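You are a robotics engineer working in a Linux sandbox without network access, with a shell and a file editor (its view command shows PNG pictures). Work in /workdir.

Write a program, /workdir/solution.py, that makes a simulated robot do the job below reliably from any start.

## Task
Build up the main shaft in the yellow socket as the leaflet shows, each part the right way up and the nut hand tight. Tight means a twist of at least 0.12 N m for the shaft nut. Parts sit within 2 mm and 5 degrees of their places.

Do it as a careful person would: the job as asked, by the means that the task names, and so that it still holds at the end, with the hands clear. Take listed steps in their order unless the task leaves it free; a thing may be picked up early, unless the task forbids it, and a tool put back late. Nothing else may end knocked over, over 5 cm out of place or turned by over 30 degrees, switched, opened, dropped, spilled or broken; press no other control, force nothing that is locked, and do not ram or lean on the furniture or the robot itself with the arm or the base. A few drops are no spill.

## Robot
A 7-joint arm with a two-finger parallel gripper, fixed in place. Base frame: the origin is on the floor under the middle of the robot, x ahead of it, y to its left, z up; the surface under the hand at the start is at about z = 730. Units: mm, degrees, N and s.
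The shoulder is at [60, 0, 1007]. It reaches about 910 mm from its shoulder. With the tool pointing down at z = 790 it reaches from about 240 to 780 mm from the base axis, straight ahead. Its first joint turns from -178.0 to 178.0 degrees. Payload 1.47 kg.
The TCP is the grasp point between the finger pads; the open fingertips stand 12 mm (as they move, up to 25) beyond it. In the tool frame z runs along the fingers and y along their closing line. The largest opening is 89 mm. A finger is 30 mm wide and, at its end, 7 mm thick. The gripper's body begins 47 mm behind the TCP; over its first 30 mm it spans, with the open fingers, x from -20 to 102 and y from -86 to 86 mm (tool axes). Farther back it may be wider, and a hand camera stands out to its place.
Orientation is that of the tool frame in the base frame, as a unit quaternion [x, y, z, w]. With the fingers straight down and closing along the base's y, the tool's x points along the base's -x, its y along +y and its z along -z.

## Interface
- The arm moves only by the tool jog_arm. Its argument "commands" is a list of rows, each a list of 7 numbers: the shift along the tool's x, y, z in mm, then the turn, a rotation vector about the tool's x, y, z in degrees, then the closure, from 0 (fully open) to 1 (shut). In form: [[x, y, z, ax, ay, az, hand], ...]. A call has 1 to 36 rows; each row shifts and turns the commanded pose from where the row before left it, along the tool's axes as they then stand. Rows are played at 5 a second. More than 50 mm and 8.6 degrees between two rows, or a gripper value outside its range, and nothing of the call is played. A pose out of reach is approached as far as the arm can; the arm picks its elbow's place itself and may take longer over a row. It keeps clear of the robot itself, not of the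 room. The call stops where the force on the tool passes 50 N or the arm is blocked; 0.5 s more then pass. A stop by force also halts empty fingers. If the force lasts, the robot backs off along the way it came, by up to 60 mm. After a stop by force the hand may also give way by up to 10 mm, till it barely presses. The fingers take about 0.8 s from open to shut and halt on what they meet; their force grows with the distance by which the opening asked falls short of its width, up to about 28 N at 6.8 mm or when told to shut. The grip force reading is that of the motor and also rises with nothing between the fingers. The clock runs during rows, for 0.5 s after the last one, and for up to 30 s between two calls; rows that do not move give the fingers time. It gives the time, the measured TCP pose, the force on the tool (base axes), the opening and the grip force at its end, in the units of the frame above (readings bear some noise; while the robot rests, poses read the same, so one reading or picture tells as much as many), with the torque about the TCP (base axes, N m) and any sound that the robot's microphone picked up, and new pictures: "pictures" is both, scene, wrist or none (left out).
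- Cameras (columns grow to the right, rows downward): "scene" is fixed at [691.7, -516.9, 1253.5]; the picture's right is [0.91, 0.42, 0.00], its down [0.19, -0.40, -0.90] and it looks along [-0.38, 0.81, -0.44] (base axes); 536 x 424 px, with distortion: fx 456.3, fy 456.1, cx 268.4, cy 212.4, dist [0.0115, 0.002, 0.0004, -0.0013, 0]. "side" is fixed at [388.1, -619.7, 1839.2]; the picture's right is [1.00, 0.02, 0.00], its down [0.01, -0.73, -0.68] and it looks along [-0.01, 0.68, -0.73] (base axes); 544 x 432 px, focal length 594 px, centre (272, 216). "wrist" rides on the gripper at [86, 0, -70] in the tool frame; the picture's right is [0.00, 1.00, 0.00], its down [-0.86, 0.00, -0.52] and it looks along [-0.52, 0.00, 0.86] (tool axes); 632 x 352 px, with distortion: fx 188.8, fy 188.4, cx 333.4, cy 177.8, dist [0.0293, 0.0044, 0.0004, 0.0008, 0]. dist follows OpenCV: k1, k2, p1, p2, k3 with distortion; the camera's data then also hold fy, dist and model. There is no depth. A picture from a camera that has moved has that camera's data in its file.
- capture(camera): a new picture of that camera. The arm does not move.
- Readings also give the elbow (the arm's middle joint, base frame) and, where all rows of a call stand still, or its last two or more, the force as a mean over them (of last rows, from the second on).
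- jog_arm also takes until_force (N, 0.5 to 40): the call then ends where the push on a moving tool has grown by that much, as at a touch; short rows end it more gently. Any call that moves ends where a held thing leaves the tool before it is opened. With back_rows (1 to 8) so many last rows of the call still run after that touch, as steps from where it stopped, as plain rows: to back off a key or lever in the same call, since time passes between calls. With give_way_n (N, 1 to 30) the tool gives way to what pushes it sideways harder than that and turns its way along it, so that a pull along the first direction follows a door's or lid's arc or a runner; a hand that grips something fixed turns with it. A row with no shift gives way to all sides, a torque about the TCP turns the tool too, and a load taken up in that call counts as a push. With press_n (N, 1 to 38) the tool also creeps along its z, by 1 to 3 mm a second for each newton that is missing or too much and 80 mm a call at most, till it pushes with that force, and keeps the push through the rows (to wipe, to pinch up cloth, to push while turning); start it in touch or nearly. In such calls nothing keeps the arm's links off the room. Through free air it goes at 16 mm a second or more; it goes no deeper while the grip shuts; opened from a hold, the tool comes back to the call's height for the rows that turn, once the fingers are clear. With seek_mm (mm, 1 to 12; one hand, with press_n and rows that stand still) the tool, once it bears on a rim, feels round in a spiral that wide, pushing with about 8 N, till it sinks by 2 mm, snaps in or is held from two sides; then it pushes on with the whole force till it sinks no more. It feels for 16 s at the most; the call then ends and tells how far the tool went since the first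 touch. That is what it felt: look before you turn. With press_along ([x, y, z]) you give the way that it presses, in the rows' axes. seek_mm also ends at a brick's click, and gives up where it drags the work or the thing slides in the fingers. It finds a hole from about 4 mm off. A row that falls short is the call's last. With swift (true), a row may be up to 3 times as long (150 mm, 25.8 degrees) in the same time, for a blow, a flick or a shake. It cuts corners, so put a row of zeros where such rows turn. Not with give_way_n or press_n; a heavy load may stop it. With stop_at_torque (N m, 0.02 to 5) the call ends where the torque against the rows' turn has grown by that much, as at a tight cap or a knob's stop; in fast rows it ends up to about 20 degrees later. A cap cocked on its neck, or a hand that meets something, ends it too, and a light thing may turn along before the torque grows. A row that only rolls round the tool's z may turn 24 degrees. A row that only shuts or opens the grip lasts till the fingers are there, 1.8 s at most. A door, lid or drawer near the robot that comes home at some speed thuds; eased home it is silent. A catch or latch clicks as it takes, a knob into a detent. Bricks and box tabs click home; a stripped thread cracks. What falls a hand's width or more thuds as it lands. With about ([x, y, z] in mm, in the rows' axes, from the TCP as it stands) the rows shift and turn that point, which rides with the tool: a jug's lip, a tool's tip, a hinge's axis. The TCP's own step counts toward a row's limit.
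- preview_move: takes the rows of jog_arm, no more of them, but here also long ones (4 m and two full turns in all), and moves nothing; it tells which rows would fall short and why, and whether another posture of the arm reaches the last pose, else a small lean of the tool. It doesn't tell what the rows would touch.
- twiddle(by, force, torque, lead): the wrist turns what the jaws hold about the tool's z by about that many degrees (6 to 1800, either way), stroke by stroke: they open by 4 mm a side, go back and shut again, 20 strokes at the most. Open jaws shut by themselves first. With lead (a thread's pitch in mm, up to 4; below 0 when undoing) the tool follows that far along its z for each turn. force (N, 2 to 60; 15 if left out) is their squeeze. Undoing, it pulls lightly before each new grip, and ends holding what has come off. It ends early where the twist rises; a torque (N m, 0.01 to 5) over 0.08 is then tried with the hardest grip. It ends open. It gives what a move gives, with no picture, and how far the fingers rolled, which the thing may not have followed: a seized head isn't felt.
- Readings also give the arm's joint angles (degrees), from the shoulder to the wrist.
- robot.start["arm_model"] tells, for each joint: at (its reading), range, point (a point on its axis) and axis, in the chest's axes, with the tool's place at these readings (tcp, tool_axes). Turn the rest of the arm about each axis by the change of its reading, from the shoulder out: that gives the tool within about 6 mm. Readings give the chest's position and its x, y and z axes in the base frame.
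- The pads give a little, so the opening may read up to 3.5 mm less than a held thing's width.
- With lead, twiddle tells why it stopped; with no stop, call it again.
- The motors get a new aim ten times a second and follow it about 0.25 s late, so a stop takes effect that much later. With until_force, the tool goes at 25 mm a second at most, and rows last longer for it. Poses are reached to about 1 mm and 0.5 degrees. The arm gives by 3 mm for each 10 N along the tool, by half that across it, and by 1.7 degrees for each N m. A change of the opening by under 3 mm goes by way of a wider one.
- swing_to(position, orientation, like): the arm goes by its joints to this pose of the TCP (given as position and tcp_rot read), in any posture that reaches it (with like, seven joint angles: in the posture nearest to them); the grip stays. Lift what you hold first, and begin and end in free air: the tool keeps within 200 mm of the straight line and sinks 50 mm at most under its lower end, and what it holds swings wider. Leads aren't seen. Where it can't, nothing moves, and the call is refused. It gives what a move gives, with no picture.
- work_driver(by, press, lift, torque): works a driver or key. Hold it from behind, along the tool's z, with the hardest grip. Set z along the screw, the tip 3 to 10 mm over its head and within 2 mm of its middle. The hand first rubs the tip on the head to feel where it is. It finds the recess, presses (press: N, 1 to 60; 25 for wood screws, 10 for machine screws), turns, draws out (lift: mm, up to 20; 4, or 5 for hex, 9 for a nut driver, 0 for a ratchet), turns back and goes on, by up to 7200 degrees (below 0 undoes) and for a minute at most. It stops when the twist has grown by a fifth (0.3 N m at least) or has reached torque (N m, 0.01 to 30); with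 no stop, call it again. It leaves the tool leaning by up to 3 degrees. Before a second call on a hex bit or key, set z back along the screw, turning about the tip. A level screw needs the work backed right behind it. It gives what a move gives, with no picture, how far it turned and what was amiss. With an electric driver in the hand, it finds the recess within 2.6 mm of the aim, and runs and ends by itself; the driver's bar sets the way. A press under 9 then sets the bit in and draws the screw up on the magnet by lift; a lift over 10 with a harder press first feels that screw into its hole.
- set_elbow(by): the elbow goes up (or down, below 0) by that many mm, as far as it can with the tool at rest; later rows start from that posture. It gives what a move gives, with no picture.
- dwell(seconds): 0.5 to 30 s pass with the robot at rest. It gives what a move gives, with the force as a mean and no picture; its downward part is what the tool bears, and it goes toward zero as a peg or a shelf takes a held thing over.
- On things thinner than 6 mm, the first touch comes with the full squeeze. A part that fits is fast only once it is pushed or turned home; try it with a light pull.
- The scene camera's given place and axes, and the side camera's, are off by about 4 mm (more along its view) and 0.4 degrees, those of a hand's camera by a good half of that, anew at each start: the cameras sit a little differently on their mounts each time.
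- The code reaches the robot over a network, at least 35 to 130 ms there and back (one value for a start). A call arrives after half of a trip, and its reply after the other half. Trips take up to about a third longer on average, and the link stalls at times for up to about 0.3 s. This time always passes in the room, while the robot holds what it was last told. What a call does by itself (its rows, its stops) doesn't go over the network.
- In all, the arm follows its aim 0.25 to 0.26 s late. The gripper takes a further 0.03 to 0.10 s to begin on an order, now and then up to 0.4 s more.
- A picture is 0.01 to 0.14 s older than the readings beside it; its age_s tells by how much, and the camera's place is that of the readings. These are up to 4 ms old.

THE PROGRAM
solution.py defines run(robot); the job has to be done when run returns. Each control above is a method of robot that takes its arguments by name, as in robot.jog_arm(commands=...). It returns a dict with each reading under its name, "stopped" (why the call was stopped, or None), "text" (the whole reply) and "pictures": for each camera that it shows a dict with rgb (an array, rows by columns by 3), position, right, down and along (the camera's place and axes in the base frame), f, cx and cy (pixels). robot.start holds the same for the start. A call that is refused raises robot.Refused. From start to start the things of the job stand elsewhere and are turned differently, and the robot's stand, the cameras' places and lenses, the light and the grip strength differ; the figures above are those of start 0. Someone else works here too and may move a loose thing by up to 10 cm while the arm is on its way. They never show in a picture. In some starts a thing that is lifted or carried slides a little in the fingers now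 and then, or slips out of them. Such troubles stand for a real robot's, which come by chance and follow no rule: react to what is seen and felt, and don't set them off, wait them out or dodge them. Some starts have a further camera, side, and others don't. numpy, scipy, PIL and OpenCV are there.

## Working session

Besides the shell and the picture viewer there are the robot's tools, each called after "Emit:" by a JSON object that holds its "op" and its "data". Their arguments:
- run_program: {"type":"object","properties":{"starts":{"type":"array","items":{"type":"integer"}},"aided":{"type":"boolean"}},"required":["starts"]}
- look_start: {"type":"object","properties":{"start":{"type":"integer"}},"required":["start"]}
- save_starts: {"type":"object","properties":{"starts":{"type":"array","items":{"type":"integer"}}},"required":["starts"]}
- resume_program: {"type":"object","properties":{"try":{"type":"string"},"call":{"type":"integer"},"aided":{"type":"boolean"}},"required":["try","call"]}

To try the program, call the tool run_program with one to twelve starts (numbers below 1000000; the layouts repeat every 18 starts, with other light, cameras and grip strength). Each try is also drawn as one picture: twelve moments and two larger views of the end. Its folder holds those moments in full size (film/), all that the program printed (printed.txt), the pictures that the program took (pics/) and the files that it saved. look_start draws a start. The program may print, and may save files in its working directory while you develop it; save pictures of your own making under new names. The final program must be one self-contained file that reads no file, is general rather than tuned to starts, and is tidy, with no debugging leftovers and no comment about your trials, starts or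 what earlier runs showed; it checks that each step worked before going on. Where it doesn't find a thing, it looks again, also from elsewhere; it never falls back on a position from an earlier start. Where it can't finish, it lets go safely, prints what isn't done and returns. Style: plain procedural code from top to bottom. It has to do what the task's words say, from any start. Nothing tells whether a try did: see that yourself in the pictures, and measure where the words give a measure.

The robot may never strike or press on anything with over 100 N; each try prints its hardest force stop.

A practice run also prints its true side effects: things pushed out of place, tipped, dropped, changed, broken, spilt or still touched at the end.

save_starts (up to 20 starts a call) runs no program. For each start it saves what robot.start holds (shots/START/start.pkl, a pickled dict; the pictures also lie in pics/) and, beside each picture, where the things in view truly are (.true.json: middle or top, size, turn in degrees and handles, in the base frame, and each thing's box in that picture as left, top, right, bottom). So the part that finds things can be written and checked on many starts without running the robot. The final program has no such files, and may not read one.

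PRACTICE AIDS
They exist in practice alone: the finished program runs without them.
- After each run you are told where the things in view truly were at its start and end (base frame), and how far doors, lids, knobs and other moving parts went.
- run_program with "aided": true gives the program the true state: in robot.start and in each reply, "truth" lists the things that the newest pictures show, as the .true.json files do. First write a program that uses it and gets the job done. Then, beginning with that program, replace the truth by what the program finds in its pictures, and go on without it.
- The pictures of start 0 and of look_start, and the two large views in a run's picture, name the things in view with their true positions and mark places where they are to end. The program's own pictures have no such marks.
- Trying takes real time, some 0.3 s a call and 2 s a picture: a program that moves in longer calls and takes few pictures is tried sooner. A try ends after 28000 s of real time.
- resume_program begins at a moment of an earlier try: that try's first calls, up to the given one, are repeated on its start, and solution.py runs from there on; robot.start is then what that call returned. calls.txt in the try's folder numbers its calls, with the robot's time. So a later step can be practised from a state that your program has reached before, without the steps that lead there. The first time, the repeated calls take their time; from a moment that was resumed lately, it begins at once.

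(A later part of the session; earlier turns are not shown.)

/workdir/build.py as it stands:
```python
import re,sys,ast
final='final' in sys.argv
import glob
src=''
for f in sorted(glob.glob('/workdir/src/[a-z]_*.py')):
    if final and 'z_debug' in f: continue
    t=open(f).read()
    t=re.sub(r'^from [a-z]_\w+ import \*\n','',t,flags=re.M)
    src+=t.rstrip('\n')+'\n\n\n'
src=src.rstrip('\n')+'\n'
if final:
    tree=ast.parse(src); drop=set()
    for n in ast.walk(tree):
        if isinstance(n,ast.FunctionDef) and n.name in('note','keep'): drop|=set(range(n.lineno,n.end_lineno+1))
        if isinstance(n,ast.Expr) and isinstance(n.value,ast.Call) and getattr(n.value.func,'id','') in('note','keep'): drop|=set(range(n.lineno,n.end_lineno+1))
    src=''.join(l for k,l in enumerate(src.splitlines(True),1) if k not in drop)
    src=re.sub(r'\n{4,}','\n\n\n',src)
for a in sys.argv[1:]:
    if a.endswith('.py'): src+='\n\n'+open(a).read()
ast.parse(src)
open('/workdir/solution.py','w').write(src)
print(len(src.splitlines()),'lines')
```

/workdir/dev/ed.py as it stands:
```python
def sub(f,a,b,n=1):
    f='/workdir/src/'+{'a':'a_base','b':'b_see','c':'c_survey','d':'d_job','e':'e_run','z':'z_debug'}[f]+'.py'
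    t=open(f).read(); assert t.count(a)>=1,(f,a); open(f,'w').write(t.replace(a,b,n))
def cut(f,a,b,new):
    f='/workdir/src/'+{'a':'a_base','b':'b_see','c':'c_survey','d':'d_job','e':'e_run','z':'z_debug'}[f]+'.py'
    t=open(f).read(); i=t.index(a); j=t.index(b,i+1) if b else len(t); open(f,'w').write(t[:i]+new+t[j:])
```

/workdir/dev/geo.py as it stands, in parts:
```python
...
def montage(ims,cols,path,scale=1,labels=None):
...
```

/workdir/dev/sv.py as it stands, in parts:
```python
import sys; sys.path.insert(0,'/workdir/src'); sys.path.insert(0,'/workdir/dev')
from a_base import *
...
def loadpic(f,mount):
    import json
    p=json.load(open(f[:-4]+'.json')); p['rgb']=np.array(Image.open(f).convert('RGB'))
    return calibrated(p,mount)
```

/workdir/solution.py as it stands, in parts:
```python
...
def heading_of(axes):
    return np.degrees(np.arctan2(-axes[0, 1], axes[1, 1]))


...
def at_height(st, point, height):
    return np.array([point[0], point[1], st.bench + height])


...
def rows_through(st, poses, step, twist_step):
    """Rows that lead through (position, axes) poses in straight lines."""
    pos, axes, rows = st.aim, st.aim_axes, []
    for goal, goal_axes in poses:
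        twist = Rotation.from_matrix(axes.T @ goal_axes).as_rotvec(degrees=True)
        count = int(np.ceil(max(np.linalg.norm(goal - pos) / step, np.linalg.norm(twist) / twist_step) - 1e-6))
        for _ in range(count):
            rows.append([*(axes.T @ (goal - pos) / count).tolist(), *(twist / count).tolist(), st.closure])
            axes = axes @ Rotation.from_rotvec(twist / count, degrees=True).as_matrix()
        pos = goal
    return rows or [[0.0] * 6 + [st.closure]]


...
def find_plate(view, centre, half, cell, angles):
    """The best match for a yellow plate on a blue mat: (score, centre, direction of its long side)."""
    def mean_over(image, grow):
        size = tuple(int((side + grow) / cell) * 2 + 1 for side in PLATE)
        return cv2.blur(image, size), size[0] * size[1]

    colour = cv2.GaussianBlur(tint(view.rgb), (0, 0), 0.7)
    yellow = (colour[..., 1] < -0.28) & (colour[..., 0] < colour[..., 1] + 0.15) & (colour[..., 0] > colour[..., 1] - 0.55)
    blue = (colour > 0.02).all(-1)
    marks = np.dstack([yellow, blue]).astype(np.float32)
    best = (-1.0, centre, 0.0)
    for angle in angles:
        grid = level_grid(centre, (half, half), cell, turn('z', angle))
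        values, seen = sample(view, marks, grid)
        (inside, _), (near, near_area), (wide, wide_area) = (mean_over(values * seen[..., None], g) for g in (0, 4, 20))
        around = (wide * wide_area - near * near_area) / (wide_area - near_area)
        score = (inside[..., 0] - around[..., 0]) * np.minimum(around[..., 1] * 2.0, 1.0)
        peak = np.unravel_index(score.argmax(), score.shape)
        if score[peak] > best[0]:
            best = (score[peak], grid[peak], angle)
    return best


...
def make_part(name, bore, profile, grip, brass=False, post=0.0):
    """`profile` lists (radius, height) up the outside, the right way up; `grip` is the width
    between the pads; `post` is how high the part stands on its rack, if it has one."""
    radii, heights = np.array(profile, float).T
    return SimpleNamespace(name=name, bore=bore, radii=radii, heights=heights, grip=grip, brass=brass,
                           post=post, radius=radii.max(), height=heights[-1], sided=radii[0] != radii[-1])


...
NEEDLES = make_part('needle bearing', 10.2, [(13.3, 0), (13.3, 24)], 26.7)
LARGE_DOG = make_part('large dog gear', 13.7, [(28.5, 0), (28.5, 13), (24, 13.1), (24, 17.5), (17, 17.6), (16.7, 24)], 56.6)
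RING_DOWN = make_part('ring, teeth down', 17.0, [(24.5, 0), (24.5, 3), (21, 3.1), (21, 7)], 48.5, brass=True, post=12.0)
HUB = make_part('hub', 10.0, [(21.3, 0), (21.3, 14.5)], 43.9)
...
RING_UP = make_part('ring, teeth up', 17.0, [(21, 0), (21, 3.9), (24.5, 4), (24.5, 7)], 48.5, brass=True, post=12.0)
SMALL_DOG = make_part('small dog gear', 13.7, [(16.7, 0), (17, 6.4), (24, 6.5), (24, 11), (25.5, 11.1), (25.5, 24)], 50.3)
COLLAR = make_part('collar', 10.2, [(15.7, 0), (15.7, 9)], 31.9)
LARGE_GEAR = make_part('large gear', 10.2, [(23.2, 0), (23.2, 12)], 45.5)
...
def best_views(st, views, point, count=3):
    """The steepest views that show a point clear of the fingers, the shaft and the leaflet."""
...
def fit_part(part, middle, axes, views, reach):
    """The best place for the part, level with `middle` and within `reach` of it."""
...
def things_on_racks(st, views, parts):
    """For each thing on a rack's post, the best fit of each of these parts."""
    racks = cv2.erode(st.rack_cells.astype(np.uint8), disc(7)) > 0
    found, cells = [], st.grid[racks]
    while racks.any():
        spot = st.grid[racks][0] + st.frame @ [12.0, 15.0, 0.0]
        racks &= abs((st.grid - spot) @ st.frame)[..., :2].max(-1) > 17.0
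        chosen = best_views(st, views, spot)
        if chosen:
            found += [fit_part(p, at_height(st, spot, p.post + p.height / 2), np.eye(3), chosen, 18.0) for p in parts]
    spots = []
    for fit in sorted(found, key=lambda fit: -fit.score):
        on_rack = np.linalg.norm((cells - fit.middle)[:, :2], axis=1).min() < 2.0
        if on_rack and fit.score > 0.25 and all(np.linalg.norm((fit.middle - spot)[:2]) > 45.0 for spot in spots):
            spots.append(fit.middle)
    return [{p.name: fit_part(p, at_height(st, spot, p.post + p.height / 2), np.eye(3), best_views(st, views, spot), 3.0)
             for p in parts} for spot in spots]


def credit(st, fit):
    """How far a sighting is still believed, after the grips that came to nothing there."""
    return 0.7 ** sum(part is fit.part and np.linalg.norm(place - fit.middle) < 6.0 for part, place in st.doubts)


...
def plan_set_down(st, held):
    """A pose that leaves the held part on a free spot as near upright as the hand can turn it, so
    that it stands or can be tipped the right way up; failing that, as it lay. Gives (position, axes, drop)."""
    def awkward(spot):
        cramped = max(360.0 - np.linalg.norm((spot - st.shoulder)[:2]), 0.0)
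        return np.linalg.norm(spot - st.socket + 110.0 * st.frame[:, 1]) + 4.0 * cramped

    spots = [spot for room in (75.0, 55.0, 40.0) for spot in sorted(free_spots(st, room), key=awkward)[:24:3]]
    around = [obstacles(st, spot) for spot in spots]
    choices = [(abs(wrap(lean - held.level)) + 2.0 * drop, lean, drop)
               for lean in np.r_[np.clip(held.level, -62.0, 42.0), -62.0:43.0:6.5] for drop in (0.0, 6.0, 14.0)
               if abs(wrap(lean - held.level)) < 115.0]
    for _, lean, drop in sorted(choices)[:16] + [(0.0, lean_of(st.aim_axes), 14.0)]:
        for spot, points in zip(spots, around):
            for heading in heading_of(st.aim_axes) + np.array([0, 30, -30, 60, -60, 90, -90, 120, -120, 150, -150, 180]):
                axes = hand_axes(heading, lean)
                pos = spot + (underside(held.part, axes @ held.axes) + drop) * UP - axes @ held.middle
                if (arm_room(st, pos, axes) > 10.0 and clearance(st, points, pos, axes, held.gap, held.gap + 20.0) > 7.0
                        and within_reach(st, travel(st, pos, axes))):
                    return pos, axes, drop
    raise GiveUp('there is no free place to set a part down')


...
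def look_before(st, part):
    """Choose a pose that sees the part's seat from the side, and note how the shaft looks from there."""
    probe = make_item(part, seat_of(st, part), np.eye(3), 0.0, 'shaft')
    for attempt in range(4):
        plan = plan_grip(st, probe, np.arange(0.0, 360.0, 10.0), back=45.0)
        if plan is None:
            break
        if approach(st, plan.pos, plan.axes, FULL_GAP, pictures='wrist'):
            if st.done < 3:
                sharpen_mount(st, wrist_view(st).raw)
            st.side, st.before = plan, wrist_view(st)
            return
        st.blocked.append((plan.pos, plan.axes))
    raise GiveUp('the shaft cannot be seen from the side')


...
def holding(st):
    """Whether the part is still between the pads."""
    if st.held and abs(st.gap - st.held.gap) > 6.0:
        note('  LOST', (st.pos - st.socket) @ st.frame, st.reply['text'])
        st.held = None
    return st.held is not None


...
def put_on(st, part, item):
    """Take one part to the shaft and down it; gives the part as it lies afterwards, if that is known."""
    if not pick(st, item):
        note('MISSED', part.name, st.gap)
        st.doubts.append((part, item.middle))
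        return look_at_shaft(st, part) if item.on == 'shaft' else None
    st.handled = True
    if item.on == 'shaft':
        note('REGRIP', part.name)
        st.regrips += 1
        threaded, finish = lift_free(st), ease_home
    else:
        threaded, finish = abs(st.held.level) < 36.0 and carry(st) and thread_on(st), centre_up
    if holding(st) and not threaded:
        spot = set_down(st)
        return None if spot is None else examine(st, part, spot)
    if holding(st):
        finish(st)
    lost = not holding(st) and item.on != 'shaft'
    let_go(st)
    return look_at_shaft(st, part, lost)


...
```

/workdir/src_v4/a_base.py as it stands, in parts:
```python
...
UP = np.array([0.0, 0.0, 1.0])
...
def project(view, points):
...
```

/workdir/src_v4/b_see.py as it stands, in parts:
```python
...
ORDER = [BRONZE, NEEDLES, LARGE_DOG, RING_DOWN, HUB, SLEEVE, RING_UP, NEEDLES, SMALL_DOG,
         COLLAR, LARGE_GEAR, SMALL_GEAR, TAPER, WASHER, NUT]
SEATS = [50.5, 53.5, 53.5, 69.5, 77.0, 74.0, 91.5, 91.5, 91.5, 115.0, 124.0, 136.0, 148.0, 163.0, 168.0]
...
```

```bash
cd /workdir; python3 - <<'E'
import sys,re; sys.path.insert(0,'/workdir/dev')
from ed import *
sub('c',"np.linalg.norm(place - fit.middle) < 6.0 for part, place in st.doubts)","np.linalg.norm((place - fit.middle)[:2]) < 10.0\n                      for part, place in st.doubts)")
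sub('a',"""    yellow = (colour[..., 1] < -0.28) & (colour[..., 0] < colour[..., 1] + 0.15) & (colour[..., 0] > colour[..., 1] - 0.55)
""","""    yellow = (colour[..., 1] < -0.28) & (abs(colour[..., 0] - colour[..., 1] + 0.2) < 0.35)
""")
sub('b',"""LARGE_DOG = make_part('large dog gear', 13.7, [(28.5, 0), (28.5, 13), (24, 13.1), (24, 17.5), (17, 17.6), (16.7, 24)], 56.6)""",
"""LARGE_DOG = make_part('large dog gear', 13.7,
                      [(28.5, 0), (28.5, 13), (24, 13.1), (24, 17.5), (17, 17.6), (16.7, 24)], 56.6)""")
sub('b',"""SMALL_DOG = make_part('small dog gear', 13.7, [(16.7, 0), (17, 6.4), (24, 6.5), (24, 11), (25.5, 11.1), (25.5, 24)], 50.3)""",
"""SMALL_DOG = make_part('small dog gear', 13.7,
                      [(16.7, 0), (17, 6.4), (24, 6.5), (24, 11), (25.5, 11.1), (25.5, 24)], 50.3)""")
sub('c',"""    return [{p.name: fit_part(p, at_height(st, spot, p.post + p.height / 2), np.eye(3), best_views(st, views, spot), 3.0)
             for p in parts} for spot in spots]""",
"""    return [{p.name: fit_part(p, at_height(st, spot, p.post + p.height / 2), np.eye(3),
                              best_views(st, views, spot), 3.0) for p in parts} for spot in spots]""")
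sub('d',"""            for heading in heading_of(st.aim_axes) + np.array([0, 30, -30, 60, -60, 90, -90, 120, -120, 150, -150, 180]):""",
"""            for heading in heading_of(st.aim_axes) + np.array(sorted(range(180, -180, -30), key=abs)):""")
for f in 'e_run',:
    p=f'/workdir/src/{f}.py'; t=open(p).read(); t=t.replace('for attempt in range','for _ in range'); open(p,'w').write(t)
E
python3 -c "print(sorted(range(180, -180, -30), key=abs))"; python3 build.py final; awk 'length>120{print FILENAME": "FNR": "length}' solution.py; head -c 1500 runs/032_start0/calls.txt; ls runs/032_start0 | head -20; grep -i -E "left|slip|thud|sound" runs/032_start0/calls.txt | head
```

```text
[0, 30, -30, 60, -60, 90, -90, 120, -120, 150, -150, 180]
1348 lines
1 3.7 s jog_arm
2 4.6 s set_elbow
3 5.8 s jog_arm
4 9.0 s jog_arm
5 12.7 s jog_arm
6 15.4 s jog_arm
7 18.2 s jog_arm
8 22.3 s jog_arm
9 24.0 s jog_arm
10 26.5 s jog_arm
11 30.3 s jog_arm
12 31.1 s jog_arm
13 33.8 s jog_arm
14 34.9 s jog_arm
15 37.4 s jog_arm
16 38.4 s jog_arm
17 42.1 s jog_arm
18 43.1 s jog_arm
19 45.1 s jog_arm
20 46.2 s jog_arm
21 48.7 s jog_arm
22 50.4 s jog_arm
23 52.9 s jog_arm
24 54.7 s jog_arm
25 55.7 s set_elbow
26 59.5 s jog_arm
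27 60.6 s jog_arm
28 61.5 s set_elbow
29 63.8 s jog_arm
30 64.8 s jog_arm
31 80.1 s jog_arm
32 81.2 s jog_arm
33 82.5 s jog_arm
34 85.1 s jog_arm
35 86.5 s jog_arm
36 89.0 s jog_arm
37 91.2 s preview_move
38 92.6 s jog_arm
39 93.4 s jog_arm
40 96.4 s jog_arm
41 98.2 s jog_arm
42 100.7 s jog_arm
43 101.8 s jog_arm
44 105.4 s jog_arm
45 106.5 s jog_arm
46 108.9 s jog_arm
47 109.9 s jog_arm
48 111.6 s jog_arm
49 112.8 s jog_arm
50 114.7 s jog_arm
51 116.5 s jog_arm
52 117.4 s set_elbow
53 121.5 s jog_arm
54 122.5 s jog_arm
55 123.8 s set_elbow
56 126.0 s jog_arm
57 127.0 s jog_arm
58 140.4 s jog_arm
59 141.4 s jog_arm
60 142.9 s jog_arm
61 145.5 s jog_arm
62 146.6 s jog_arm
63 147.9 s jog_arm
64 150.5 s jog_arm
65 151.9 s jog_arm
66 153.3 s jog_arm
67 155.7 s jog_arm
68 159.3 s jog_arm
69 160.5 s jog_arm
70 163.0 s jog_arm
71 164.8 s jog_arm
72 168.5 s jog_arm
73 169.5 s jog_arm
74 172.0 s jog_arm
75 173.2 s jog_arm
76 175.1 s jog_arm
77 176.8 s jog_arm
78 179.3 s jog_arm
79 181.1 s jog_arm
80 182.1 s set_elbow
81 185.9 s jog_ar000_survey.pkl
001_look.pkl
002_survey.pkl
003_look.pkl
004_look.pkl
005_survey.pkl
006_look.pkl
007_look.pkl
008_survey.pkl
009_examine.pkl
010_look.pkl
011_look.pkl
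012_survey.pkl
013_look.pkl
014_look.pkl
015_survey.pkl
016_examine.pkl
017_look.pkl
018_look.pkl
calls.txt
```

```bash
cd /workdir; python3 - <<'E'
import sys,re; sys.path.insert(0,'/workdir/dev')
from ed import *
sub('e',"""        st.held = None
    return st.held is not None""","""        print(f'Slipped from the fingers: {st.held.part.name}')
        st.held = None
    return st.held is not None""")
sub('e',"""        st.doubts.append((part, item.middle))
""","""        print(f'Not gripped where it was seen: {part.name}')
        st.doubts.append((part, item.middle))
""")
sub('e',"""        st.regrips += 1
""","""        print(f'Hanging above its seat, gripped again: {part.name}')
        st.regrips += 1
""")
E
python3 build.py final; cp solution.py final_a.py; sed -n 1,12p solution.py; sed -n '/^# -* looking closely/,$p' solution.py | sed -n 95,135p
```

```text
1351 lines
"""Build up the main shaft in the yellow socket, in the order of the leaflet."""
from types import SimpleNamespace

import cv2
import numpy as np
from scipy import ndimage
from scipy.optimize import least_squares, linear_sum_assignment
from scipy.spatial.transform import Rotation

# Lengths are in mm and angles in degrees. Heights count from the bench top.
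BENCH_GUESS = 730.0
SHAFT_TOP = 184.0
        item.flats = nut_flats(views[0], item)
    return item


def search(st, part):
    """Find a part that is not where it was noted. Once it has been handled, it may lie any way up."""
    for offset in ((0.0, 0.0, 0.0), (35.0, 25.0, 45.0)):
        survey(st, offset)
        item = None if st.handled else noted(st, part)
        if item:
            return item
        on_mat = [item.middle for item in st.items if item.on == 'bench' and (item.part is part or item.score < 0.7)]
        on_plates = [spot for spot in st.grid[::14, ::14].reshape(-1, 3)
                     if support(st, spot) and np.linalg.norm((spot - st.socket)[:2]) > 30.0]
        for sights in (((spot, best_views(st, st.views, spot)) for spot in on_mat),
                       ((spot, contrasted_views(st, spot)) for spot in on_plates)):
            fits = [fit_any_way(st, part, spot, views) for spot, views in sights if views]
            fits = [fit for fit in fits if all(np.linalg.norm((fit.middle - item.middle)[:2]) > 8.0 for item in st.items
                                               if item.part is not part and item.score > 0.7)]
            for fit in sorted(fits, key=lambda fit: -fit.score * credit(st, fit))[:2]:
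                item = examine(st, part, fit.middle) if fit.score > 0.35 else None
                if item:
                    return item
    raise GiveUp(f'the {part.name} was not found')


# ---------------------------------------------------------------- taking and leaving a part

def still_there(st, item):
    """Match the part again in the picture at hand, and correct its place."""
    view = add_cues(st, wrist_view(st))
    fit = fit_part(item.part, item.middle, item.axes, [view], 9.0)
    if fit.score < 0.6 * item.score:
        return False
    item.middle = fit.middle
    if item.part is NUT:
        item.flats = nut_flats(view, item)
    return True


def pick(st, item):
```

Emit:
{"op": "run_program", "data": {"starts": [108,109,110,111,112,113,114,115,116]}}

```text
start 108: the program ran to its end; ended at 1090 s after 544 calls; force stops 0; side effects: none; picture: runs/033_start108/film.png
truly, at the start (base frame, mm): 
truly, at the end (base frame, mm): bronze thrust washer middle [395.0, 324.0, 782.0], turned -48.0 degrees; needle bearing middle [395.0, 324.0, 833.0], turned 34.0 degrees; large dog gear middle [395.0, 324.0, 795.0], turned 109.0 degrees; brass synchro ring middle [395.0, 324.0, 803.0], turned -48.0 degrees; synchro hub middle [395.0, 324.0, 814.0], turned 34.0 degrees; shift sleeve middle [395.0, 324.0, 814.0], turned -145.0 degrees; brass synchro ring middle [395.0, 323.0, 825.0], turned -48.0 degrees; needle bearing middle [395.0, 324.0, 796.0], turned 102.0 degrees; small dog gear middle [395.0, 323.0, 833.0], turned -47.0 degrees; black distance collar middle [395.0, 324.0, 849.0], turned 175.0 degrees; large plain gear middle [395.0, 324.0, 860.0], turned 92.0 degrees; small plain gear middle [395.0, 324.0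, 872.0], turned -168.0 degrees; small taper bearing middle [395.0, 324.0, 886.0], turned 8.0 degrees; steel washer middle [395.0, 324.0, 895.0], turned -49.0 degrees; shaft nut middle [395.0, 324.0, 905.0], turned -57.0 degrees; main shaft middle [395.0, 324.0, 826.0], turned -47.0 degrees
Hanging above its seat, gripped again: ring, teeth down
Not gripped where it was seen: needle bearing
Hanging above its seat, gripped again: small dog gear
The main shaft is built up and its nut is hand tight.

start 109: the program ran to its end; ended at 1440 s after 679 calls; force stops 0; side effects: none; picture: runs/033_start109/film.png
truly, at the start (base frame, mm): 
truly, at the end (base frame, mm): bronze thrust washer middle [458.0, 150.0, 782.0], turned -92.0 degrees; needle bearing middle [458.0, 150.0, 833.0], turned -142.0 degrees; large dog gear middle [458.0, 150.0, 795.0], turned -64.0 degrees; brass synchro ring middle [458.0, 150.0, 803.0], turned 8.0 degrees; synchro hub middle [458.0, 150.0, 814.0], turned -25.0 degrees; shift sleeve middle [458.0, 150.0, 814.0], turned -56.0 degrees; brass synchro ring middle [458.0, 150.0, 825.0], turned -93.0 degrees; needle bearing middle [458.0, 150.0, 796.0], turned -100.0 degrees; small dog gear middle [458.0, 150.0, 833.0], turned -106.0 degrees; black distance collar middle [458.0, 150.0, 849.0], turned -106.0 degrees; large plain gear middle [458.0, 150.0, 860.0], turned -166.0 degrees; small plain gear middle [458.0, 150.0, 872.0], turned 140.0 degrees; small taper bearing middle [458.0, 150.0, 886.0], turned 159.0 degrees; steel washer middle [458.0, 150.0, 895.0], turned -100.0 degrees; shaft nut middle [458.0, 150.0, 905.0], turned -26.0 degrees; main shaft middle [458.0, 150.0, 826.0], turned -92.0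 degrees
Not gripped where it was seen: needle bearing
Slipped from the fingers: ring, teeth down
Slipped from the fingers: ring, teeth down
The main shaft is built up and its nut is hand tight.

start 110: the program ran to its end; ended at 1064 s after 458 calls; force stops 0; side effects: none; picture: runs/033_start110/film.png
truly, at the start (base frame, mm): 
truly, at the end (base frame, mm): bronze thrust washer middle [466.0, 395.0, 782.0], turned -47.0 degrees; needle bearing middle [465.0, 394.0, 833.0], turned 112.0 degrees; large dog gear middle [466.0, 394.0, 795.0], turned -132.0 degrees; brass synchro ring middle [466.0, 394.0, 803.0], turned -50.0 degrees; synchro hub middle [465.0, 394.0, 814.0], turned 82.0 degrees; shift sleeve middle [466.0, 394.0, 814.0], turned -161.0 degrees; brass synchro ring middle [466.0, 394.0, 825.0], turned -47.0 degrees; needle bearing middle [466.0, 395.0, 796.0], turned -92.0 degrees; small dog gear middle [465.0, 394.0, 833.0], turned -46.0 degrees; black distance collar middle [465.0, 395.0, 849.0], turned -100.0 degrees; large plain gear middle [466.0, 394.0, 860.0], turned -29.0 degrees; small plain gear middle [465.0, 395.0, 872.0], turned -58.0 degrees; small taper bearing middle [466.0, 394.0, 886.0], turned -139.0 degrees; steel washer middle [465.0, 394.0, 895.0], turned -47.0 degrees; shaft nut middle [465.0, 394.0, 905.0], turned -113.0 degrees; main shaft middle [465.0, 394.0, 826.0], turned -47.0 degrees
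The main shaft is built up and its nut is hand tight.

start 111: the program ran to its end; ended at 932 s after 485 calls; force stops 0; side effects: none; picture: runs/033_start111/film.png
truly, at the start (base frame, mm): 
truly, at the end (base frame, mm): bronze thrust washer middle [359.0, 359.0, 782.0], turned -50.0 degrees; needle bearing middle [359.0, 359.0, 833.0], turned 179.0 degrees; large dog gear middle [359.0, 360.0, 795.0], turned 32.0 degrees; brass synchro ring middle [359.0, 359.0, 803.0], turned -49.0 degrees; synchro hub middle [359.0, 359.0, 814.0], turned 43.0 degrees; shift sleeve middle [359.0, 359.0, 814.0], turned -16.0 degrees; brass synchro ring middle [359.0, 359.0, 825.0], turned -51.0 degrees; needle bearing middle [359.0, 359.0, 796.0], turned -141.0 degrees; small dog gear middle [359.0, 359.0, 833.0], turned -8.0 degrees; black distance collar middle [360.0, 359.0, 849.0], turned 8.0 degrees; large plain gear middle [359.0, 359.0, 860.0], turned -132.0 degrees; small plain gear middle [359.0, 359.0, 872.0], turned 38.0 degrees; small taper bearing middle [359.0, 359.0, 886.0], turned -80.0 degrees; steel washer middle [359.0, 359.0, 895.0], turned -45.0 degrees; shaft nut middle [359.0, 359.0, 905.0], turned -39.0 degrees; main shaft middle [359.0, 359.0, 826.0], turned -47.0 degrees
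The main shaft is built up and its nut is hand tight.

start 112: the program ran to its end; ended at 1015 s after 503 calls; force stops 0; side effects: none; picture: runs/033_start112/film.png
truly, at the start (base frame, mm): 
truly, at the end (base frame, mm): bronze thrust washer middle [501.0, 289.0, 782.0], turned -45.0 degrees; needle bearing middle [500.0, 288.0, 796.0], turned -35.0 degrees; large dog gear middle [500.0, 289.0, 795.0], turned -146.0 degrees; brass synchro ring middle [500.0, 288.0, 803.0], turned -48.0 degrees; synchro hub middle [501.0, 289.0, 814.0], turned -45.0 degrees; shift sleeve middle [501.0, 289.0, 814.0], turned 153.0 degrees; brass synchro ring middle [500.0, 289.0, 825.0], turned -48.0 degrees; needle bearing middle [501.0, 289.0, 833.0], turned 14.0 degrees; small dog gear middle [500.0, 289.0, 833.0], turned -44.0 degrees; black distance collar middle [501.0, 289.0, 849.0], turned 121.0 degrees; large plain gear middle [501.0, 289.0, 860.0], turned -62.0 degrees; small plain gear middle [501.0, 289.0, 872.0], turned -94.0 degrees; small taper bearing middle [501.0, 289.0, 886.0], turned 3.0 degrees; steel washer middle [501.0, 289.0, 895.0], turned -45.0 degrees; shaft nut middle [501.0, 288.0, 905.0], turned 108.0 degrees; main shaft middle [501.0, 288.0, 826.0], turned -47.0 degrees
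Hanging above its seat, gripped again: small dog gear
The main shaft is built up and its nut is hand tight.

start 113: the program ran to its end; ended at 1215 s after 595 calls; force stops 0; side effects: none; picture: runs/033_start113/film.png
truly, at the start (base frame, mm): 
truly, at the end (base frame, mm): bronze thrust washer middle [465.0, 253.0, 782.0], turned -49.0 degrees; needle bearing middle [465.0, 253.0, 796.0], turned -152.0 degrees; large dog gear middle [465.0, 253.0, 795.0], turned 65.0 degrees; brass synchro ring middle [465.0, 253.0, 803.0], turned -69.0 degrees; synchro hub middle [465.0, 253.0, 814.0], turned -178.0 degrees; shift sleeve middle [465.0, 253.0, 814.0], turned -103.0 degrees; brass synchro ring middle [465.0, 254.0, 825.0], turned -50.0 degrees; needle bearing middle [465.0, 253.0, 833.0], turned -115.0 degrees; small dog gear middle [465.0, 254.0, 833.0], turned -63.0 degrees; black distance collar middle [465.0, 253.0, 849.0], turned -38.0 degrees; large plain gear middle [465.0, 253.0, 860.0], turned 173.0 degrees; small plain gear middle [465.0, 253.0, 872.0], turned -178.0 degrees; small taper bearing middle [465.0, 253.0, 886.0], turned 148.0 degrees; steel washer middle [465.0, 253.0, 895.0], turned -49.0 degrees; shaft nut middle [465.0, 253.0, 905.0], turned 70.0 degrees; main shaft middle [465.0, 253.0, 826.0], turned -47.0 degrees
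Slipped from the fingers: ring, teeth down
Not gripped where it was seen: hub
Hanging above its seat, gripped again: small dog gear
Hanging above its seat, gripped again: small dog gear
The main shaft is built up and its nut is hand tight.

start 114: the program ran to its end; ended at 997 s after 557 calls; force stops 0; side effects: none; picture: runs/033_start114/film.png
truly, at the start (base frame, mm): 
truly, at the end (base frame, mm): bronze thrust washer middle [458.0, -50.0, 782.0], turned -92.0 degrees; needle bearing middle [458.0, -50.0, 796.0], turned -159.0 degrees; large dog gear middle [459.0, -50.0, 795.0], turned -166.0 degrees; brass synchro ring middle [458.0, -50.0, 803.0], turned -90.0 degrees; synchro hub middle [458.0, -50.0, 814.0], turned 20.0 degrees; shift sleeve middle [458.0, -50.0, 814.0], turned 75.0 degrees; brass synchro ring middle [457.0, -50.0, 825.0], turned -92.0 degrees; needle bearing middle [458.0, -50.0, 833.0], turned 110.0 degrees; small dog gear middle [458.0, -51.0, 833.0], turned -123.0 degrees; black distance collar middle [458.0, -50.0, 849.0], turned 82.0 degrees; large plain gear middle [458.0, -50.0, 860.0], turned -166.0 degrees; small plain gear middle [458.0, -50.0, 872.0], turned 84.0 degrees; small taper bearing middle [458.0, -50.0, 886.0], turned -6.0 degrees; steel washer middle [458.0, -50.0, 895.0], turned -93.0 degrees; shaft nut middle [458.0, -50.0, 905.0], turned 49.0 degrees; main shaft middle [458.0, -50.0, 826.0], turned -92.0 degrees
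Not gripped where it was seen: large dog gear
The main shaft is built up and its nut is hand tight.

start 115: the program ran to its end; ended at 981 s after 488 calls; force stops 0; side effects: none; picture: runs/033_start115/film.png
truly, at the start (base frame, mm): 
truly, at the end (base frame, mm): bronze thrust washer middle [359.0, 359.0, 782.0], turned -48.0 degrees; needle bearing middle [359.0, 359.0, 796.0], turned 72.0 degrees; large dog gear middle [360.0, 359.0, 795.0], turned 78.0 degrees; brass synchro ring middle [360.0, 359.0, 803.0], turned -49.0 degrees; synchro hub middle [359.0, 359.0, 814.0], turned -176.0 degrees; shift sleeve middle [359.0, 359.0, 814.0], turned -154.0 degrees; brass synchro ring middle [359.0, 359.0, 825.0], turned -45.0 degrees; needle bearing middle [359.0, 359.0, 833.0], turned -7.0 degrees; small dog gear middle [360.0, 359.0, 833.0], turned -15.0 degrees; black distance collar middle [359.0, 359.0, 849.0], turned -108.0 degrees; large plain gear middle [360.0, 359.0, 860.0], turned -83.0 degrees; small plain gear middle [360.0, 359.0, 872.0], turned -18.0 degrees; small taper bearing middle [360.0, 359.0, 886.0], turned 149.0 degrees; steel washer middle [360.0, 359.0, 895.0], turned -51.0 degrees; shaft nut middle [359.0, 359.0, 905.0], turned 138.0 degrees; main shaft middle [359.0, 359.0, 826.0], turned -47.0 degrees
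The main shaft is built up and its nut is hand tight.

start 116: the program ran to its end; ended at 1076 s after 514 calls; force stops 0; side effects: none; picture: runs/033_start116/film.png
truly, at the start (base frame, mm): 
truly, at the end (base frame, mm): bronze thrust washer middle [395.0, 465.0, 782.0], turned -46.0 degrees; needle bearing middle [395.0, 465.0, 796.0], turned 48.0 degrees; large dog gear middle [395.0, 465.0, 795.0], turned 71.0 degrees; brass synchro ring middle [394.0, 465.0, 803.0], turned -50.0 degrees; synchro hub middle [395.0, 465.0, 814.0], turned -46.0 degrees; shift sleeve middle [394.0, 465.0, 814.0], turned -70.0 degrees; brass synchro ring middle [394.0, 465.0, 825.0], turned -50.0 degrees; needle bearing middle [395.0, 465.0, 833.0], turned -106.0 degrees; small dog gear middle [394.0, 465.0, 833.0], turned -12.0 degrees; black distance collar middle [395.0, 465.0, 849.0], turned 144.0 degrees; large plain gear middle [394.0, 465.0, 860.0], turned -139.0 degrees; small plain gear middle [395.0, 465.0, 872.0], turned 32.0 degrees; small taper bearing middle [395.0, 465.0, 886.0], turned -129.0 degrees; steel washer middle [395.0, 465.0, 895.0], turned -43.0 degrees; shaft nut middle [395.0, 465.0, 905.0], turned 126.0 degrees; main shaft middle [395.0, 465.0, 826.0], turned -47.0 degrees
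Hanging above its seat, gripped again: ring, teeth down
The main shaft is built up and its nut is hand tight.
```

View /workdir/runs/033_start109/film.png

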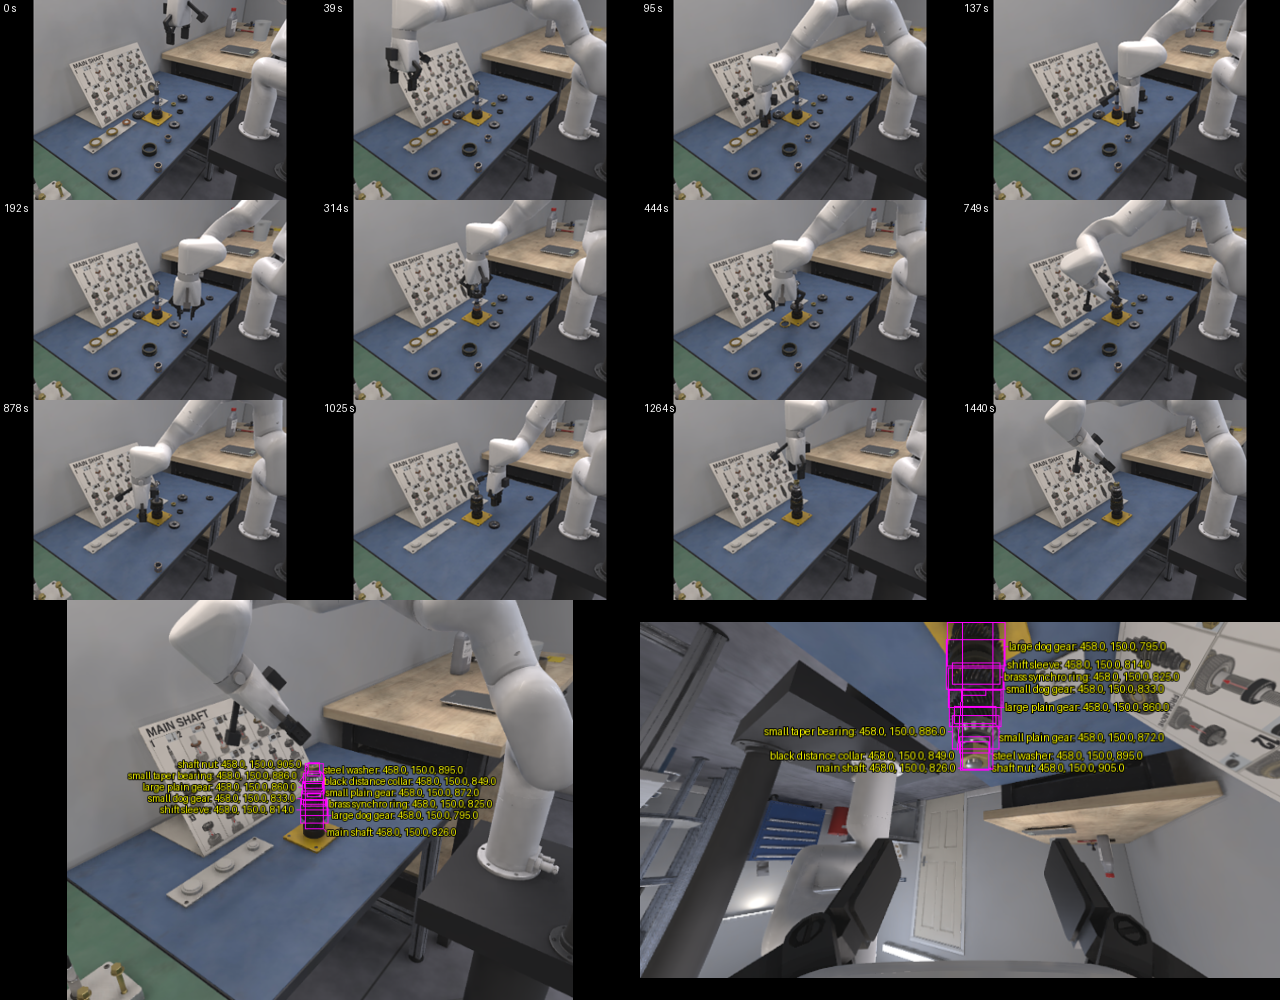

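Emit:
{"op": "run_program", "data": {"starts": [117,118,119,120,121,122,123,124,125]}}

```text
start 117: the program ran to its end; ended at 1131 s after 502 calls; force stops 0; side effects: none; picture: runs/034_start117/film.png
truly, at the start (base frame, mm): 
truly, at the end (base frame, mm): bronze thrust washer middle [501.0, 359.0, 782.0], turned -48.0 degrees; needle bearing middle [501.0, 359.0, 796.0], turned -142.0 degrees; large dog gear middle [500.0, 359.0, 795.0], turned -165.0 degrees; brass synchro ring middle [500.0, 358.0, 803.0], turned -50.0 degrees; synchro hub middle [501.0, 359.0, 814.0], turned -169.0 degrees; shift sleeve middle [501.0, 359.0, 814.0], turned -150.0 degrees; brass synchro ring middle [501.0, 359.0, 825.0], turned -50.0 degrees; needle bearing middle [501.0, 359.0, 833.0], turned -104.0 degrees; small dog gear middle [501.0, 359.0, 833.0], turned -42.0 degrees; black distance collar middle [500.0, 359.0, 849.0], turned -10.0 degrees; large plain gear middle [501.0, 359.0, 860.0], turned -65.0 degrees; small plain gear middle [501.0, 359.0, 872.0], turned 125.0 degrees; small taper bearing middle [501.0, 359.0, 886.0], turned -12.0 degrees; steel washer middle [501.0, 359.0, 895.0], turned -47.0 degrees; shaft nut middle [501.0, 359.0, 905.0], turned 50.0 degrees; main shaft middle [501.0, 359.0, 826.0], turned -47.0 degrees
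Slipped from the fingers: taper bearing
The main shaft is built up and its nut is hand tight.

start 118: the program ran to its end; ended at 1128 s after 618 calls; force stops 0; side effects: none; picture: runs/034_start118/film.png
truly, at the start (base frame, mm): 
truly, at the end (base frame, mm): bronze thrust washer middle [458.0, 50.0, 782.0], turned -95.0 degrees; needle bearing middle [458.0, 50.0, 833.0], turned 128.0 degrees; large dog gear middle [458.0, 49.0, 795.0], turned 169.0 degrees; brass synchro ring middle [458.0, 49.0, 803.0], turned -90.0 degrees; synchro hub middle [458.0, 50.0, 814.0], turned -141.0 degrees; shift sleeve middle [458.0, 50.0, 814.0], turned -105.0 degrees; brass synchro ring middle [458.0, 50.0, 825.0], turned -107.0 degrees; needle bearing middle [458.0, 50.0, 796.0], turned -33.0 degrees; small dog gear middle [459.0, 50.0, 833.0], turned -74.0 degrees; black distance collar middle [458.0, 50.0, 849.0], turned -12.0 degrees; large plain gear middle [458.0, 50.0, 860.0], turned -32.0 degrees; small plain gear middle [458.0, 50.0, 872.0], turned -174.0 degrees; small taper bearing middle [458.0, 50.0, 886.0], turned 118.0 degrees; steel washer middle [458.0, 50.0, 895.0], turned -92.0 degrees; shaft nut middle [458.0, 50.0, 905.0], turned 125.0 degrees; main shaft middle [458.0, 50.0, 826.0], turned -92.0 degrees
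Slipped from the fingers: ring, teeth up
Hanging above its seat, gripped again: small dog gear
Not gripped where it was seen: small gear
The main shaft is built up and its nut is hand tight.

start 119: the program ran to its end; ended at 1002 s after 486 calls; force stops 0; side effects: none; picture: runs/034_start119/film.png
truly, at the start (base frame, mm): 
truly, at the end (base frame, mm): bronze thrust washer middle [501.0, 288.0, 782.0], turned -51.0 degrees; needle bearing middle [501.0, 288.0, 833.0], turned 159.0 degrees; large dog gear middle [500.0, 289.0, 795.0], turned 93.0 degrees; brass synchro ring middle [500.0, 289.0, 803.0], turned -49.0 degrees; synchro hub middle [501.0, 288.0, 814.0], turned 73.0 degrees; shift sleeve middle [501.0, 288.0, 814.0], turned 54.0 degrees; brass synchro ring middle [501.0, 288.0, 825.0], turned -48.0 degrees; needle bearing middle [500.0, 289.0, 796.0], turned -52.0 degrees; small dog gear middle [501.0, 288.0, 833.0], turned -59.0 degrees; black distance collar middle [501.0, 289.0, 849.0], turned 177.0 degrees; large plain gear middle [501.0, 289.0, 860.0], turned -125.0 degrees; small plain gear middle [501.0, 288.0, 872.0], turned -112.0 degrees; small taper bearing middle [501.0, 289.0, 886.0], turned -124.0 degrees; steel washer middle [501.0, 288.0, 895.0], turned -49.0 degrees; shaft nut middle [501.0, 288.0, 905.0], turned -52.0 degrees; main shaft middle [501.0, 288.0, 826.0], turned -47.0 degrees
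Hanging above its seat, gripped again: small dog gear
The main shaft is built up and its nut is hand tight.

start 120: the program ran to its end; ended at 1297 s after 665 calls; force stops 0; side effects: none; picture: runs/034_start120/film.png
truly, at the start (base frame, mm): 
truly, at the end (base frame, mm): bronze thrust washer middle [458.0, -100.0, 782.0], turned -96.0 degrees; needle bearing middle [458.0, -100.0, 833.0], turned -146.0 degrees; large dog gear middle [458.0, -100.0, 795.0], turned -163.0 degrees; brass synchro ring middle [458.0, -100.0, 803.0], turned -91.0 degrees; synchro hub middle [458.0, -100.0, 814.0], turned -122.0 degrees; shift sleeve middle [458.0, -100.0, 814.0], turned 18.0 degrees; brass synchro ring middle [458.0, -101.0, 825.0], turned -90.0 degrees; needle bearing middle [458.0, -100.0, 796.0], turned -6.0 degrees; small dog gear middle [458.0, -101.0, 833.0], turned -109.0 degrees; black distance collar middle [458.0, -100.0, 849.0], turned 53.0 degrees; large plain gear middle [458.0, -100.0, 860.0], turned 53.0 degrees; small plain gear middle [458.0, -100.0, 872.0], turned -104.0 degrees; small taper bearing middle [458.0, -100.0, 886.0], turned 131.0 degrees; steel washer middle [458.0, -100.0, 895.0], turned -93.0 degrees; shaft nut middle [458.0, -100.0, 905.0], turned -38.0 degrees; main shaft middle [458.0, -100.0, 826.0], turned -92.0 degrees
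Hanging above its seat, gripped again: sleeve
Slipped from the fingers: sleeve
Slipped from the fingers: collar
The main shaft is built up and its nut is hand tight.

start 121: the program ran to its end; ended at 1039 s after 516 calls; force stops 0; side effects: none; picture: runs/034_start121/film.png
truly, at the start (base frame, mm): 
truly, at the end (base frame, mm): bronze thrust washer middle [359.0, 359.0, 782.0], turned -55.0 degrees; needle bearing middle [359.0, 359.0, 796.0], turned 55.0 degrees; large dog gear middle [360.0, 360.0, 795.0], turned 2.0 degrees; brass synchro ring middle [360.0, 359.0, 803.0], turned -48.0 degrees; synchro hub middle [359.0, 359.0, 814.0], turned -161.0 degrees; shift sleeve middle [360.0, 359.0, 814.0], turned -132.0 degrees; brass synchro ring middle [360.0, 359.0, 825.0], turned -49.0 degrees; needle bearing middle [359.0, 359.0, 833.0], turned -143.0 degrees; small dog gear middle [360.0, 359.0, 833.0], turned -30.0 degrees; black distance collar middle [360.0, 359.0, 849.0], turned -36.0 degrees; large plain gear middle [360.0, 359.0, 860.0], turned 58.0 degrees; small plain gear middle [360.0, 359.0, 872.0], turned 96.0 degrees; small taper bearing middle [360.0, 359.0, 886.0], turned -172.0 degrees; steel washer middle [360.0, 359.0, 895.0], turned -47.0 degrees; shaft nut middle [359.0, 359.0, 905.0], turned -122.0 degrees; main shaft middle [359.0, 359.0, 826.0], turned -47.0 degrees
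Not gripped where it was seen: needle bearing
The main shaft is built up and its nut is hand tight.

start 122: the program ran to its end; ended at 1112 s after 555 calls; force stops 0; side effects: none; picture: runs/034_start122/film.png
truly, at the start (base frame, mm): 
truly, at the end (base frame, mm): bronze thrust washer middle [359.0, 359.0, 782.0], turned -47.0 degrees; needle bearing middle [359.0, 359.0, 796.0], turned 111.0 degrees; large dog gear middle [359.0, 359.0, 795.0], turned -107.0 degrees; brass synchro ring middle [360.0, 359.0, 803.0], turned -48.0 degrees; synchro hub middle [359.0, 359.0, 814.0], turned 65.0 degrees; shift sleeve middle [360.0, 359.0, 814.0], turned 155.0 degrees; brass synchro ring middle [359.0, 359.0, 825.0], turned -50.0 degrees; needle bearing middle [359.0, 359.0, 833.0], turned 151.0 degrees; small dog gear middle [359.0, 359.0, 833.0], turned -37.0 degrees; black distance collar middle [359.0, 359.0, 849.0], turned -76.0 degrees; large plain gear middle [359.0, 359.0, 860.0], turned -50.0 degrees; small plain gear middle [359.0, 359.0, 872.0], turned 85.0 degrees; small taper bearing middle [359.0, 359.0, 886.0], turned 76.0 degrees; steel washer middle [359.0, 359.0, 895.0], turned -44.0 degrees; shaft nut middle [359.0, 359.0, 905.0], turned 151.0 degrees; main shaft middle [359.0, 359.0, 826.0], turned -47.0 degrees
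Not gripped where it was seen: needle bearing
Hanging above its seat, gripped again: ring, teeth down
Not gripped where it was seen: small gear
The main shaft is built up and its nut is hand tight.

start 123: the program ran to its end; ended at 1063 s after 511 calls; force stops 0; side effects: none; picture: runs/034_start123/film.png
truly, at the start (base frame, mm): 
truly, at the end (base frame, mm): bronze thrust washer middle [466.0, 253.0, 782.0], turned -52.0 degrees; needle bearing middle [466.0, 253.0, 833.0], turned 64.0 degrees; large dog gear middle [466.0, 253.0, 795.0], turned -91.0 degrees; brass synchro ring middle [466.0, 253.0, 803.0], turned -50.0 degrees; synchro hub middle [465.0, 253.0, 814.0], turned 149.0 degrees; shift sleeve middle [466.0, 253.0, 814.0], turned -117.0 degrees; brass synchro ring middle [466.0, 253.0, 825.0], turned -49.0 degrees; needle bearing middle [466.0, 253.0, 796.0], turned -8.0 degrees; small dog gear middle [466.0, 253.0, 833.0], turned -64.0 degrees; black distance collar middle [465.0, 253.0, 849.0], turned -56.0 degrees; large plain gear middle [465.0, 253.0, 860.0], turned -163.0 degrees; small plain gear middle [466.0, 253.0, 872.0], turned -25.0 degrees; small taper bearing middle [466.0, 253.0, 886.0], turned -18.0 degrees; steel washer middle [466.0, 253.0, 895.0], turned -48.0 degrees; shaft nut middle [465.0, 253.0, 905.0], turned 59.0 degrees; main shaft middle [465.0, 253.0, 826.0], turned -47.0 degrees
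Hanging above its seat, gripped again: small dog gear
The main shaft is built up and its nut is hand tight.

start 124: the program ran to its end; ended at 1016 s after 531 calls; force stops 0; side effects: none; picture: runs/034_start124/film.png
truly, at the start (base frame, mm): 
truly, at the end (base frame, mm): bronze thrust washer middle [458.0, -100.0, 782.0], turned -94.0 degrees; needle bearing middle [458.0, -100.0, 796.0], turned 86.0 degrees; large dog gear middle [458.0, -100.0, 795.0], turned -142.0 degrees; brass synchro ring middle [458.0, -100.0, 803.0], turned -90.0 degrees; synchro hub middle [458.0, -100.0, 814.0], turned 141.0 degrees; shift sleeve middle [458.0, -100.0, 814.0], turned -180.0 degrees; brass synchro ring middle [458.0, -100.0, 825.0], turned -91.0 degrees; needle bearing middle [458.0, -100.0, 833.0], turned -143.0 degrees; small dog gear middle [459.0, -100.0, 833.0], turned -76.0 degrees; black distance collar middle [458.0, -100.0, 849.0], turned -35.0 degrees; large plain gear middle [458.0, -100.0, 860.0], turned -69.0 degrees; small plain gear middle [458.0, -100.0, 872.0], turned 67.0 degrees; small taper bearing middle [458.0, -100.0, 886.0], turned 105.0 degrees; steel washer middle [458.0, -100.0, 895.0], turned -91.0 degrees; shaft nut middle [458.0, -100.0, 905.0], turned -178.0 degrees; main shaft middle [458.0, -100.0, 826.0], turned -92.0 degrees
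The main shaft is built up and its nut is hand tight.

start 125: the program ran to its end; ended at 1004 s after 454 calls; force stops 0; side effects: none; picture: runs/034_start125/film.png
truly, at the start (base frame, mm): 
truly, at the end (base frame, mm): bronze thrust washer middle [466.0, 395.0, 782.0], turned -44.0 degrees; needle bearing middle [465.0, 394.0, 796.0], turned -115.0 degrees; large dog gear middle [465.0, 394.0, 795.0], turned 162.0 degrees; brass synchro ring middle [465.0, 394.0, 803.0], turned -48.0 degrees; synchro hub middle [466.0, 395.0, 814.0], turned 75.0 degrees; shift sleeve middle [466.0, 394.0, 814.0], turned -63.0 degrees; brass synchro ring middle [466.0, 395.0, 825.0], turned -46.0 degrees; needle bearing middle [466.0, 394.0, 833.0], turned -54.0 degrees; small dog gear middle [466.0, 394.0, 833.0], turned -31.0 degrees; black distance collar middle [466.0, 395.0, 849.0], turned -57.0 degrees; large plain gear middle [466.0, 394.0, 860.0], turned 112.0 degrees; small plain gear middle [466.0, 394.0, 872.0], turned 95.0 degrees; small taper bearing middle [466.0, 395.0, 886.0], turned 139.0 degrees; steel washer middle [466.0, 394.0, 895.0], turned -45.0 degrees; shaft nut middle [465.0, 394.0, 905.0], turned 136.0 degrees; main shaft middle [465.0, 394.0, 826.0], turned -47.0 degrees
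The main shaft is built up and its nut is hand tight.
```

```bash
cd /workdir; ls runs/033_start109/pics | head -8; ls runs/033_start109/pics | wc -l; cat > dev/t41.py <<'E'
from sv import *
import json,sys
def side_views(run,sock):
    out=[]
    for f in sorted(glob.glob(f'/workdir/runs/{run}/pics/*wrist.png')):
        v=loadpic(f,np.zeros(6))
        d=v.pos-sock
        out.append((f,v,np.hypot(*d[:2]),d[2]))
    return out
if __name__=='__main__':
    for f,v,r,h in side_views('033_start109',np.array([458,150,730.])): print(f[-14:-10],round(r),round(h),end=' | ')
E
cd dev; python3 t41.py
```

```text
000_scene.json
000_scene.png
000_side.json
000_side.png
000_wrist.json
000_wrist.png
003_wrist.json
003_wrist.png
256
/000 177 451 | /003 83 381 | /004 87 303 | /006 83 302 | /007 16 302 | /009 86 301 | /010 86 300 | /012 146 299 | /019 103 310 | /021 210 309 | /024 271 311 | /027 92 311 | /029 94 309 | /032 272 310 | /036 270 308 | /039 104 310 | /051 146 104 | /055 225 189 | /070 86 224 | /073 146 105 | /087 146 112 | /091 189 182 | /101 103 311 | /103 210 310 | /105 269 310 | /108 91 310 | /110 92 310 | /112 271 310 | /116 269 309 | /120 103 310 | /123 243 182 | /136 84 224 | /139 145 112 | /151 143 109 | /154 72 160 | /158 169 159 | /161 168 159 | /164 58 159 | /170 54 178 | /187 85 222 | /190 143 110 | /203 144 123 | /207 301 187 | /212 283 186 | /220 85 222 | /223 144 122 | /227 103 309 | /229 210 310 | /231 270 310 | /233 91 310 | /236 93 310 | /238 271 310 | /241 271 310 | /244 104 310 | /247 152 158 | /250 157 159 | /253 54 158 | /256 44 157 | /263 239 106 | /277 103 310 | /279 209 310 | /281 270 310 | /284 92 310 | /287 93 311 | /289 271 310 | /291 269 309 | /294 103 310 | /296 198 160 | /300 193 160 | /303 186 158 | /306 70 158 | /313 164 196 | /329 259 158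 | /333 375 158 | /336 387 158 | /339 399 158 | /343 388 177 | /354 84 223 | /358 144 122 | /370 144 135 | /373 398 180 | /385 85 237 | /388 144 133 | /400 143 131 | /403 270 178 | /416 84 239 | /419 145 131 | /431 144 147 | /434 375 185 | /450 84 245 | /453 144 150 | /466 146 150 | /469 357 182 | /481 85 262 | /484 147 151 | /496 144 150 | /499 168 179 | /515 85 261 | /518 145 150 | /531 148 172 | /534 105 183 | /546 86 270 | /549 147 172 | /564 144 181 | /567 71 179 | /580 86 281 | /583 145 182 | /599 145 195 | /602 355 182 | /614 84 294 | /616 144 196 | /634 145 202 | /637 446 180 | /649 85 300 | /651 144 202 | /668 146 218 | /671 203 190 | /684 84 300 | /686 145 218 | /703 145 227 | /705 164 182 | /709 156 182 | /721 85 300 | /724 145 228 | /735 84 300 | /737 145 227 | 
```

```bash
cd /workdir/dev; cat > t42.py <<'E'
from t41 import *
from b_see import ORDER,SEATS
S={108:(395,324),109:(458,150),113:(465,253),117:(501,359),118:(458,50),120:(458,-100)}
tiles=[];labels=[]
for s,xy in S.items():
    run=glob.glob(f'/workdir/runs/03[34]_start{s}')[0].split('/')[-1]
    sock=np.array([*xy,730.]); V=side_views(run,sock)
    groups=[]
    for k,(f,v,r,h) in enumerate(V):
        look=v.axes[2]; to=(sock-v.pos)[:2]/r
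        if 135<r<153 and h<240 and look[:2]@to>0.9:
            after=80<V[k-1][2]<90 and 215<V[k-1][3]<305
            if after: groups[-1].append(v)
            else: groups.append([v])
    print(s,len(groups),[len(g) for g in groups])
    for j in (2,3,6,8,12):
        v=groups[j][-1]; p=ORDER[j]
        ac=np.cross(UP,v.pos-sock); ac/=np.linalg.norm(ac)
        mid=SEATS[j]+p.height/2
        pts=sock+(mid-np.arange(-24,24,0.25))[:,None,None]*UP+np.arange(-33,33,0.25)[:,None]*ac
        im=cv2.remap(v.rgb,*np.moveaxis(project(v,pts).astype(np.float32),-1,0),cv2.INTER_CUBIC)
        tiles.append(gam(np.clip(im,0,255).astype(np.uint8),0.55)); labels.append(f'{s} {p.name}')
montage(tiles,5,'/workdir/pics/a.png',labels=labels)
E
python3 t42.py
```

```text
108 15 [2, 2, 2, 3, 2, 2, 2, 2, 3, 2, 2, 2, 2, 2, 3]
109 15 [2, 2, 2, 3, 2, 2, 2, 2, 2, 2, 2, 2, 2, 2, 3]
113 15 [2, 2, 2, 3, 2, 2, 2, 2, 4, 2, 2, 2, 2, 2, 3]
117 15 [2, 2, 2, 2, 2, 2, 2, 2, 2, 2, 2, 2, 3, 2, 3]
118 15 [2, 2, 2, 2, 2, 2, 3, 2, 3, 2, 2, 2, 2, 2, 3]
120 15 [2, 2, 2, 2, 2, 4, 2, 2, 2, 3, 2, 2, 2, 2, 3]
```

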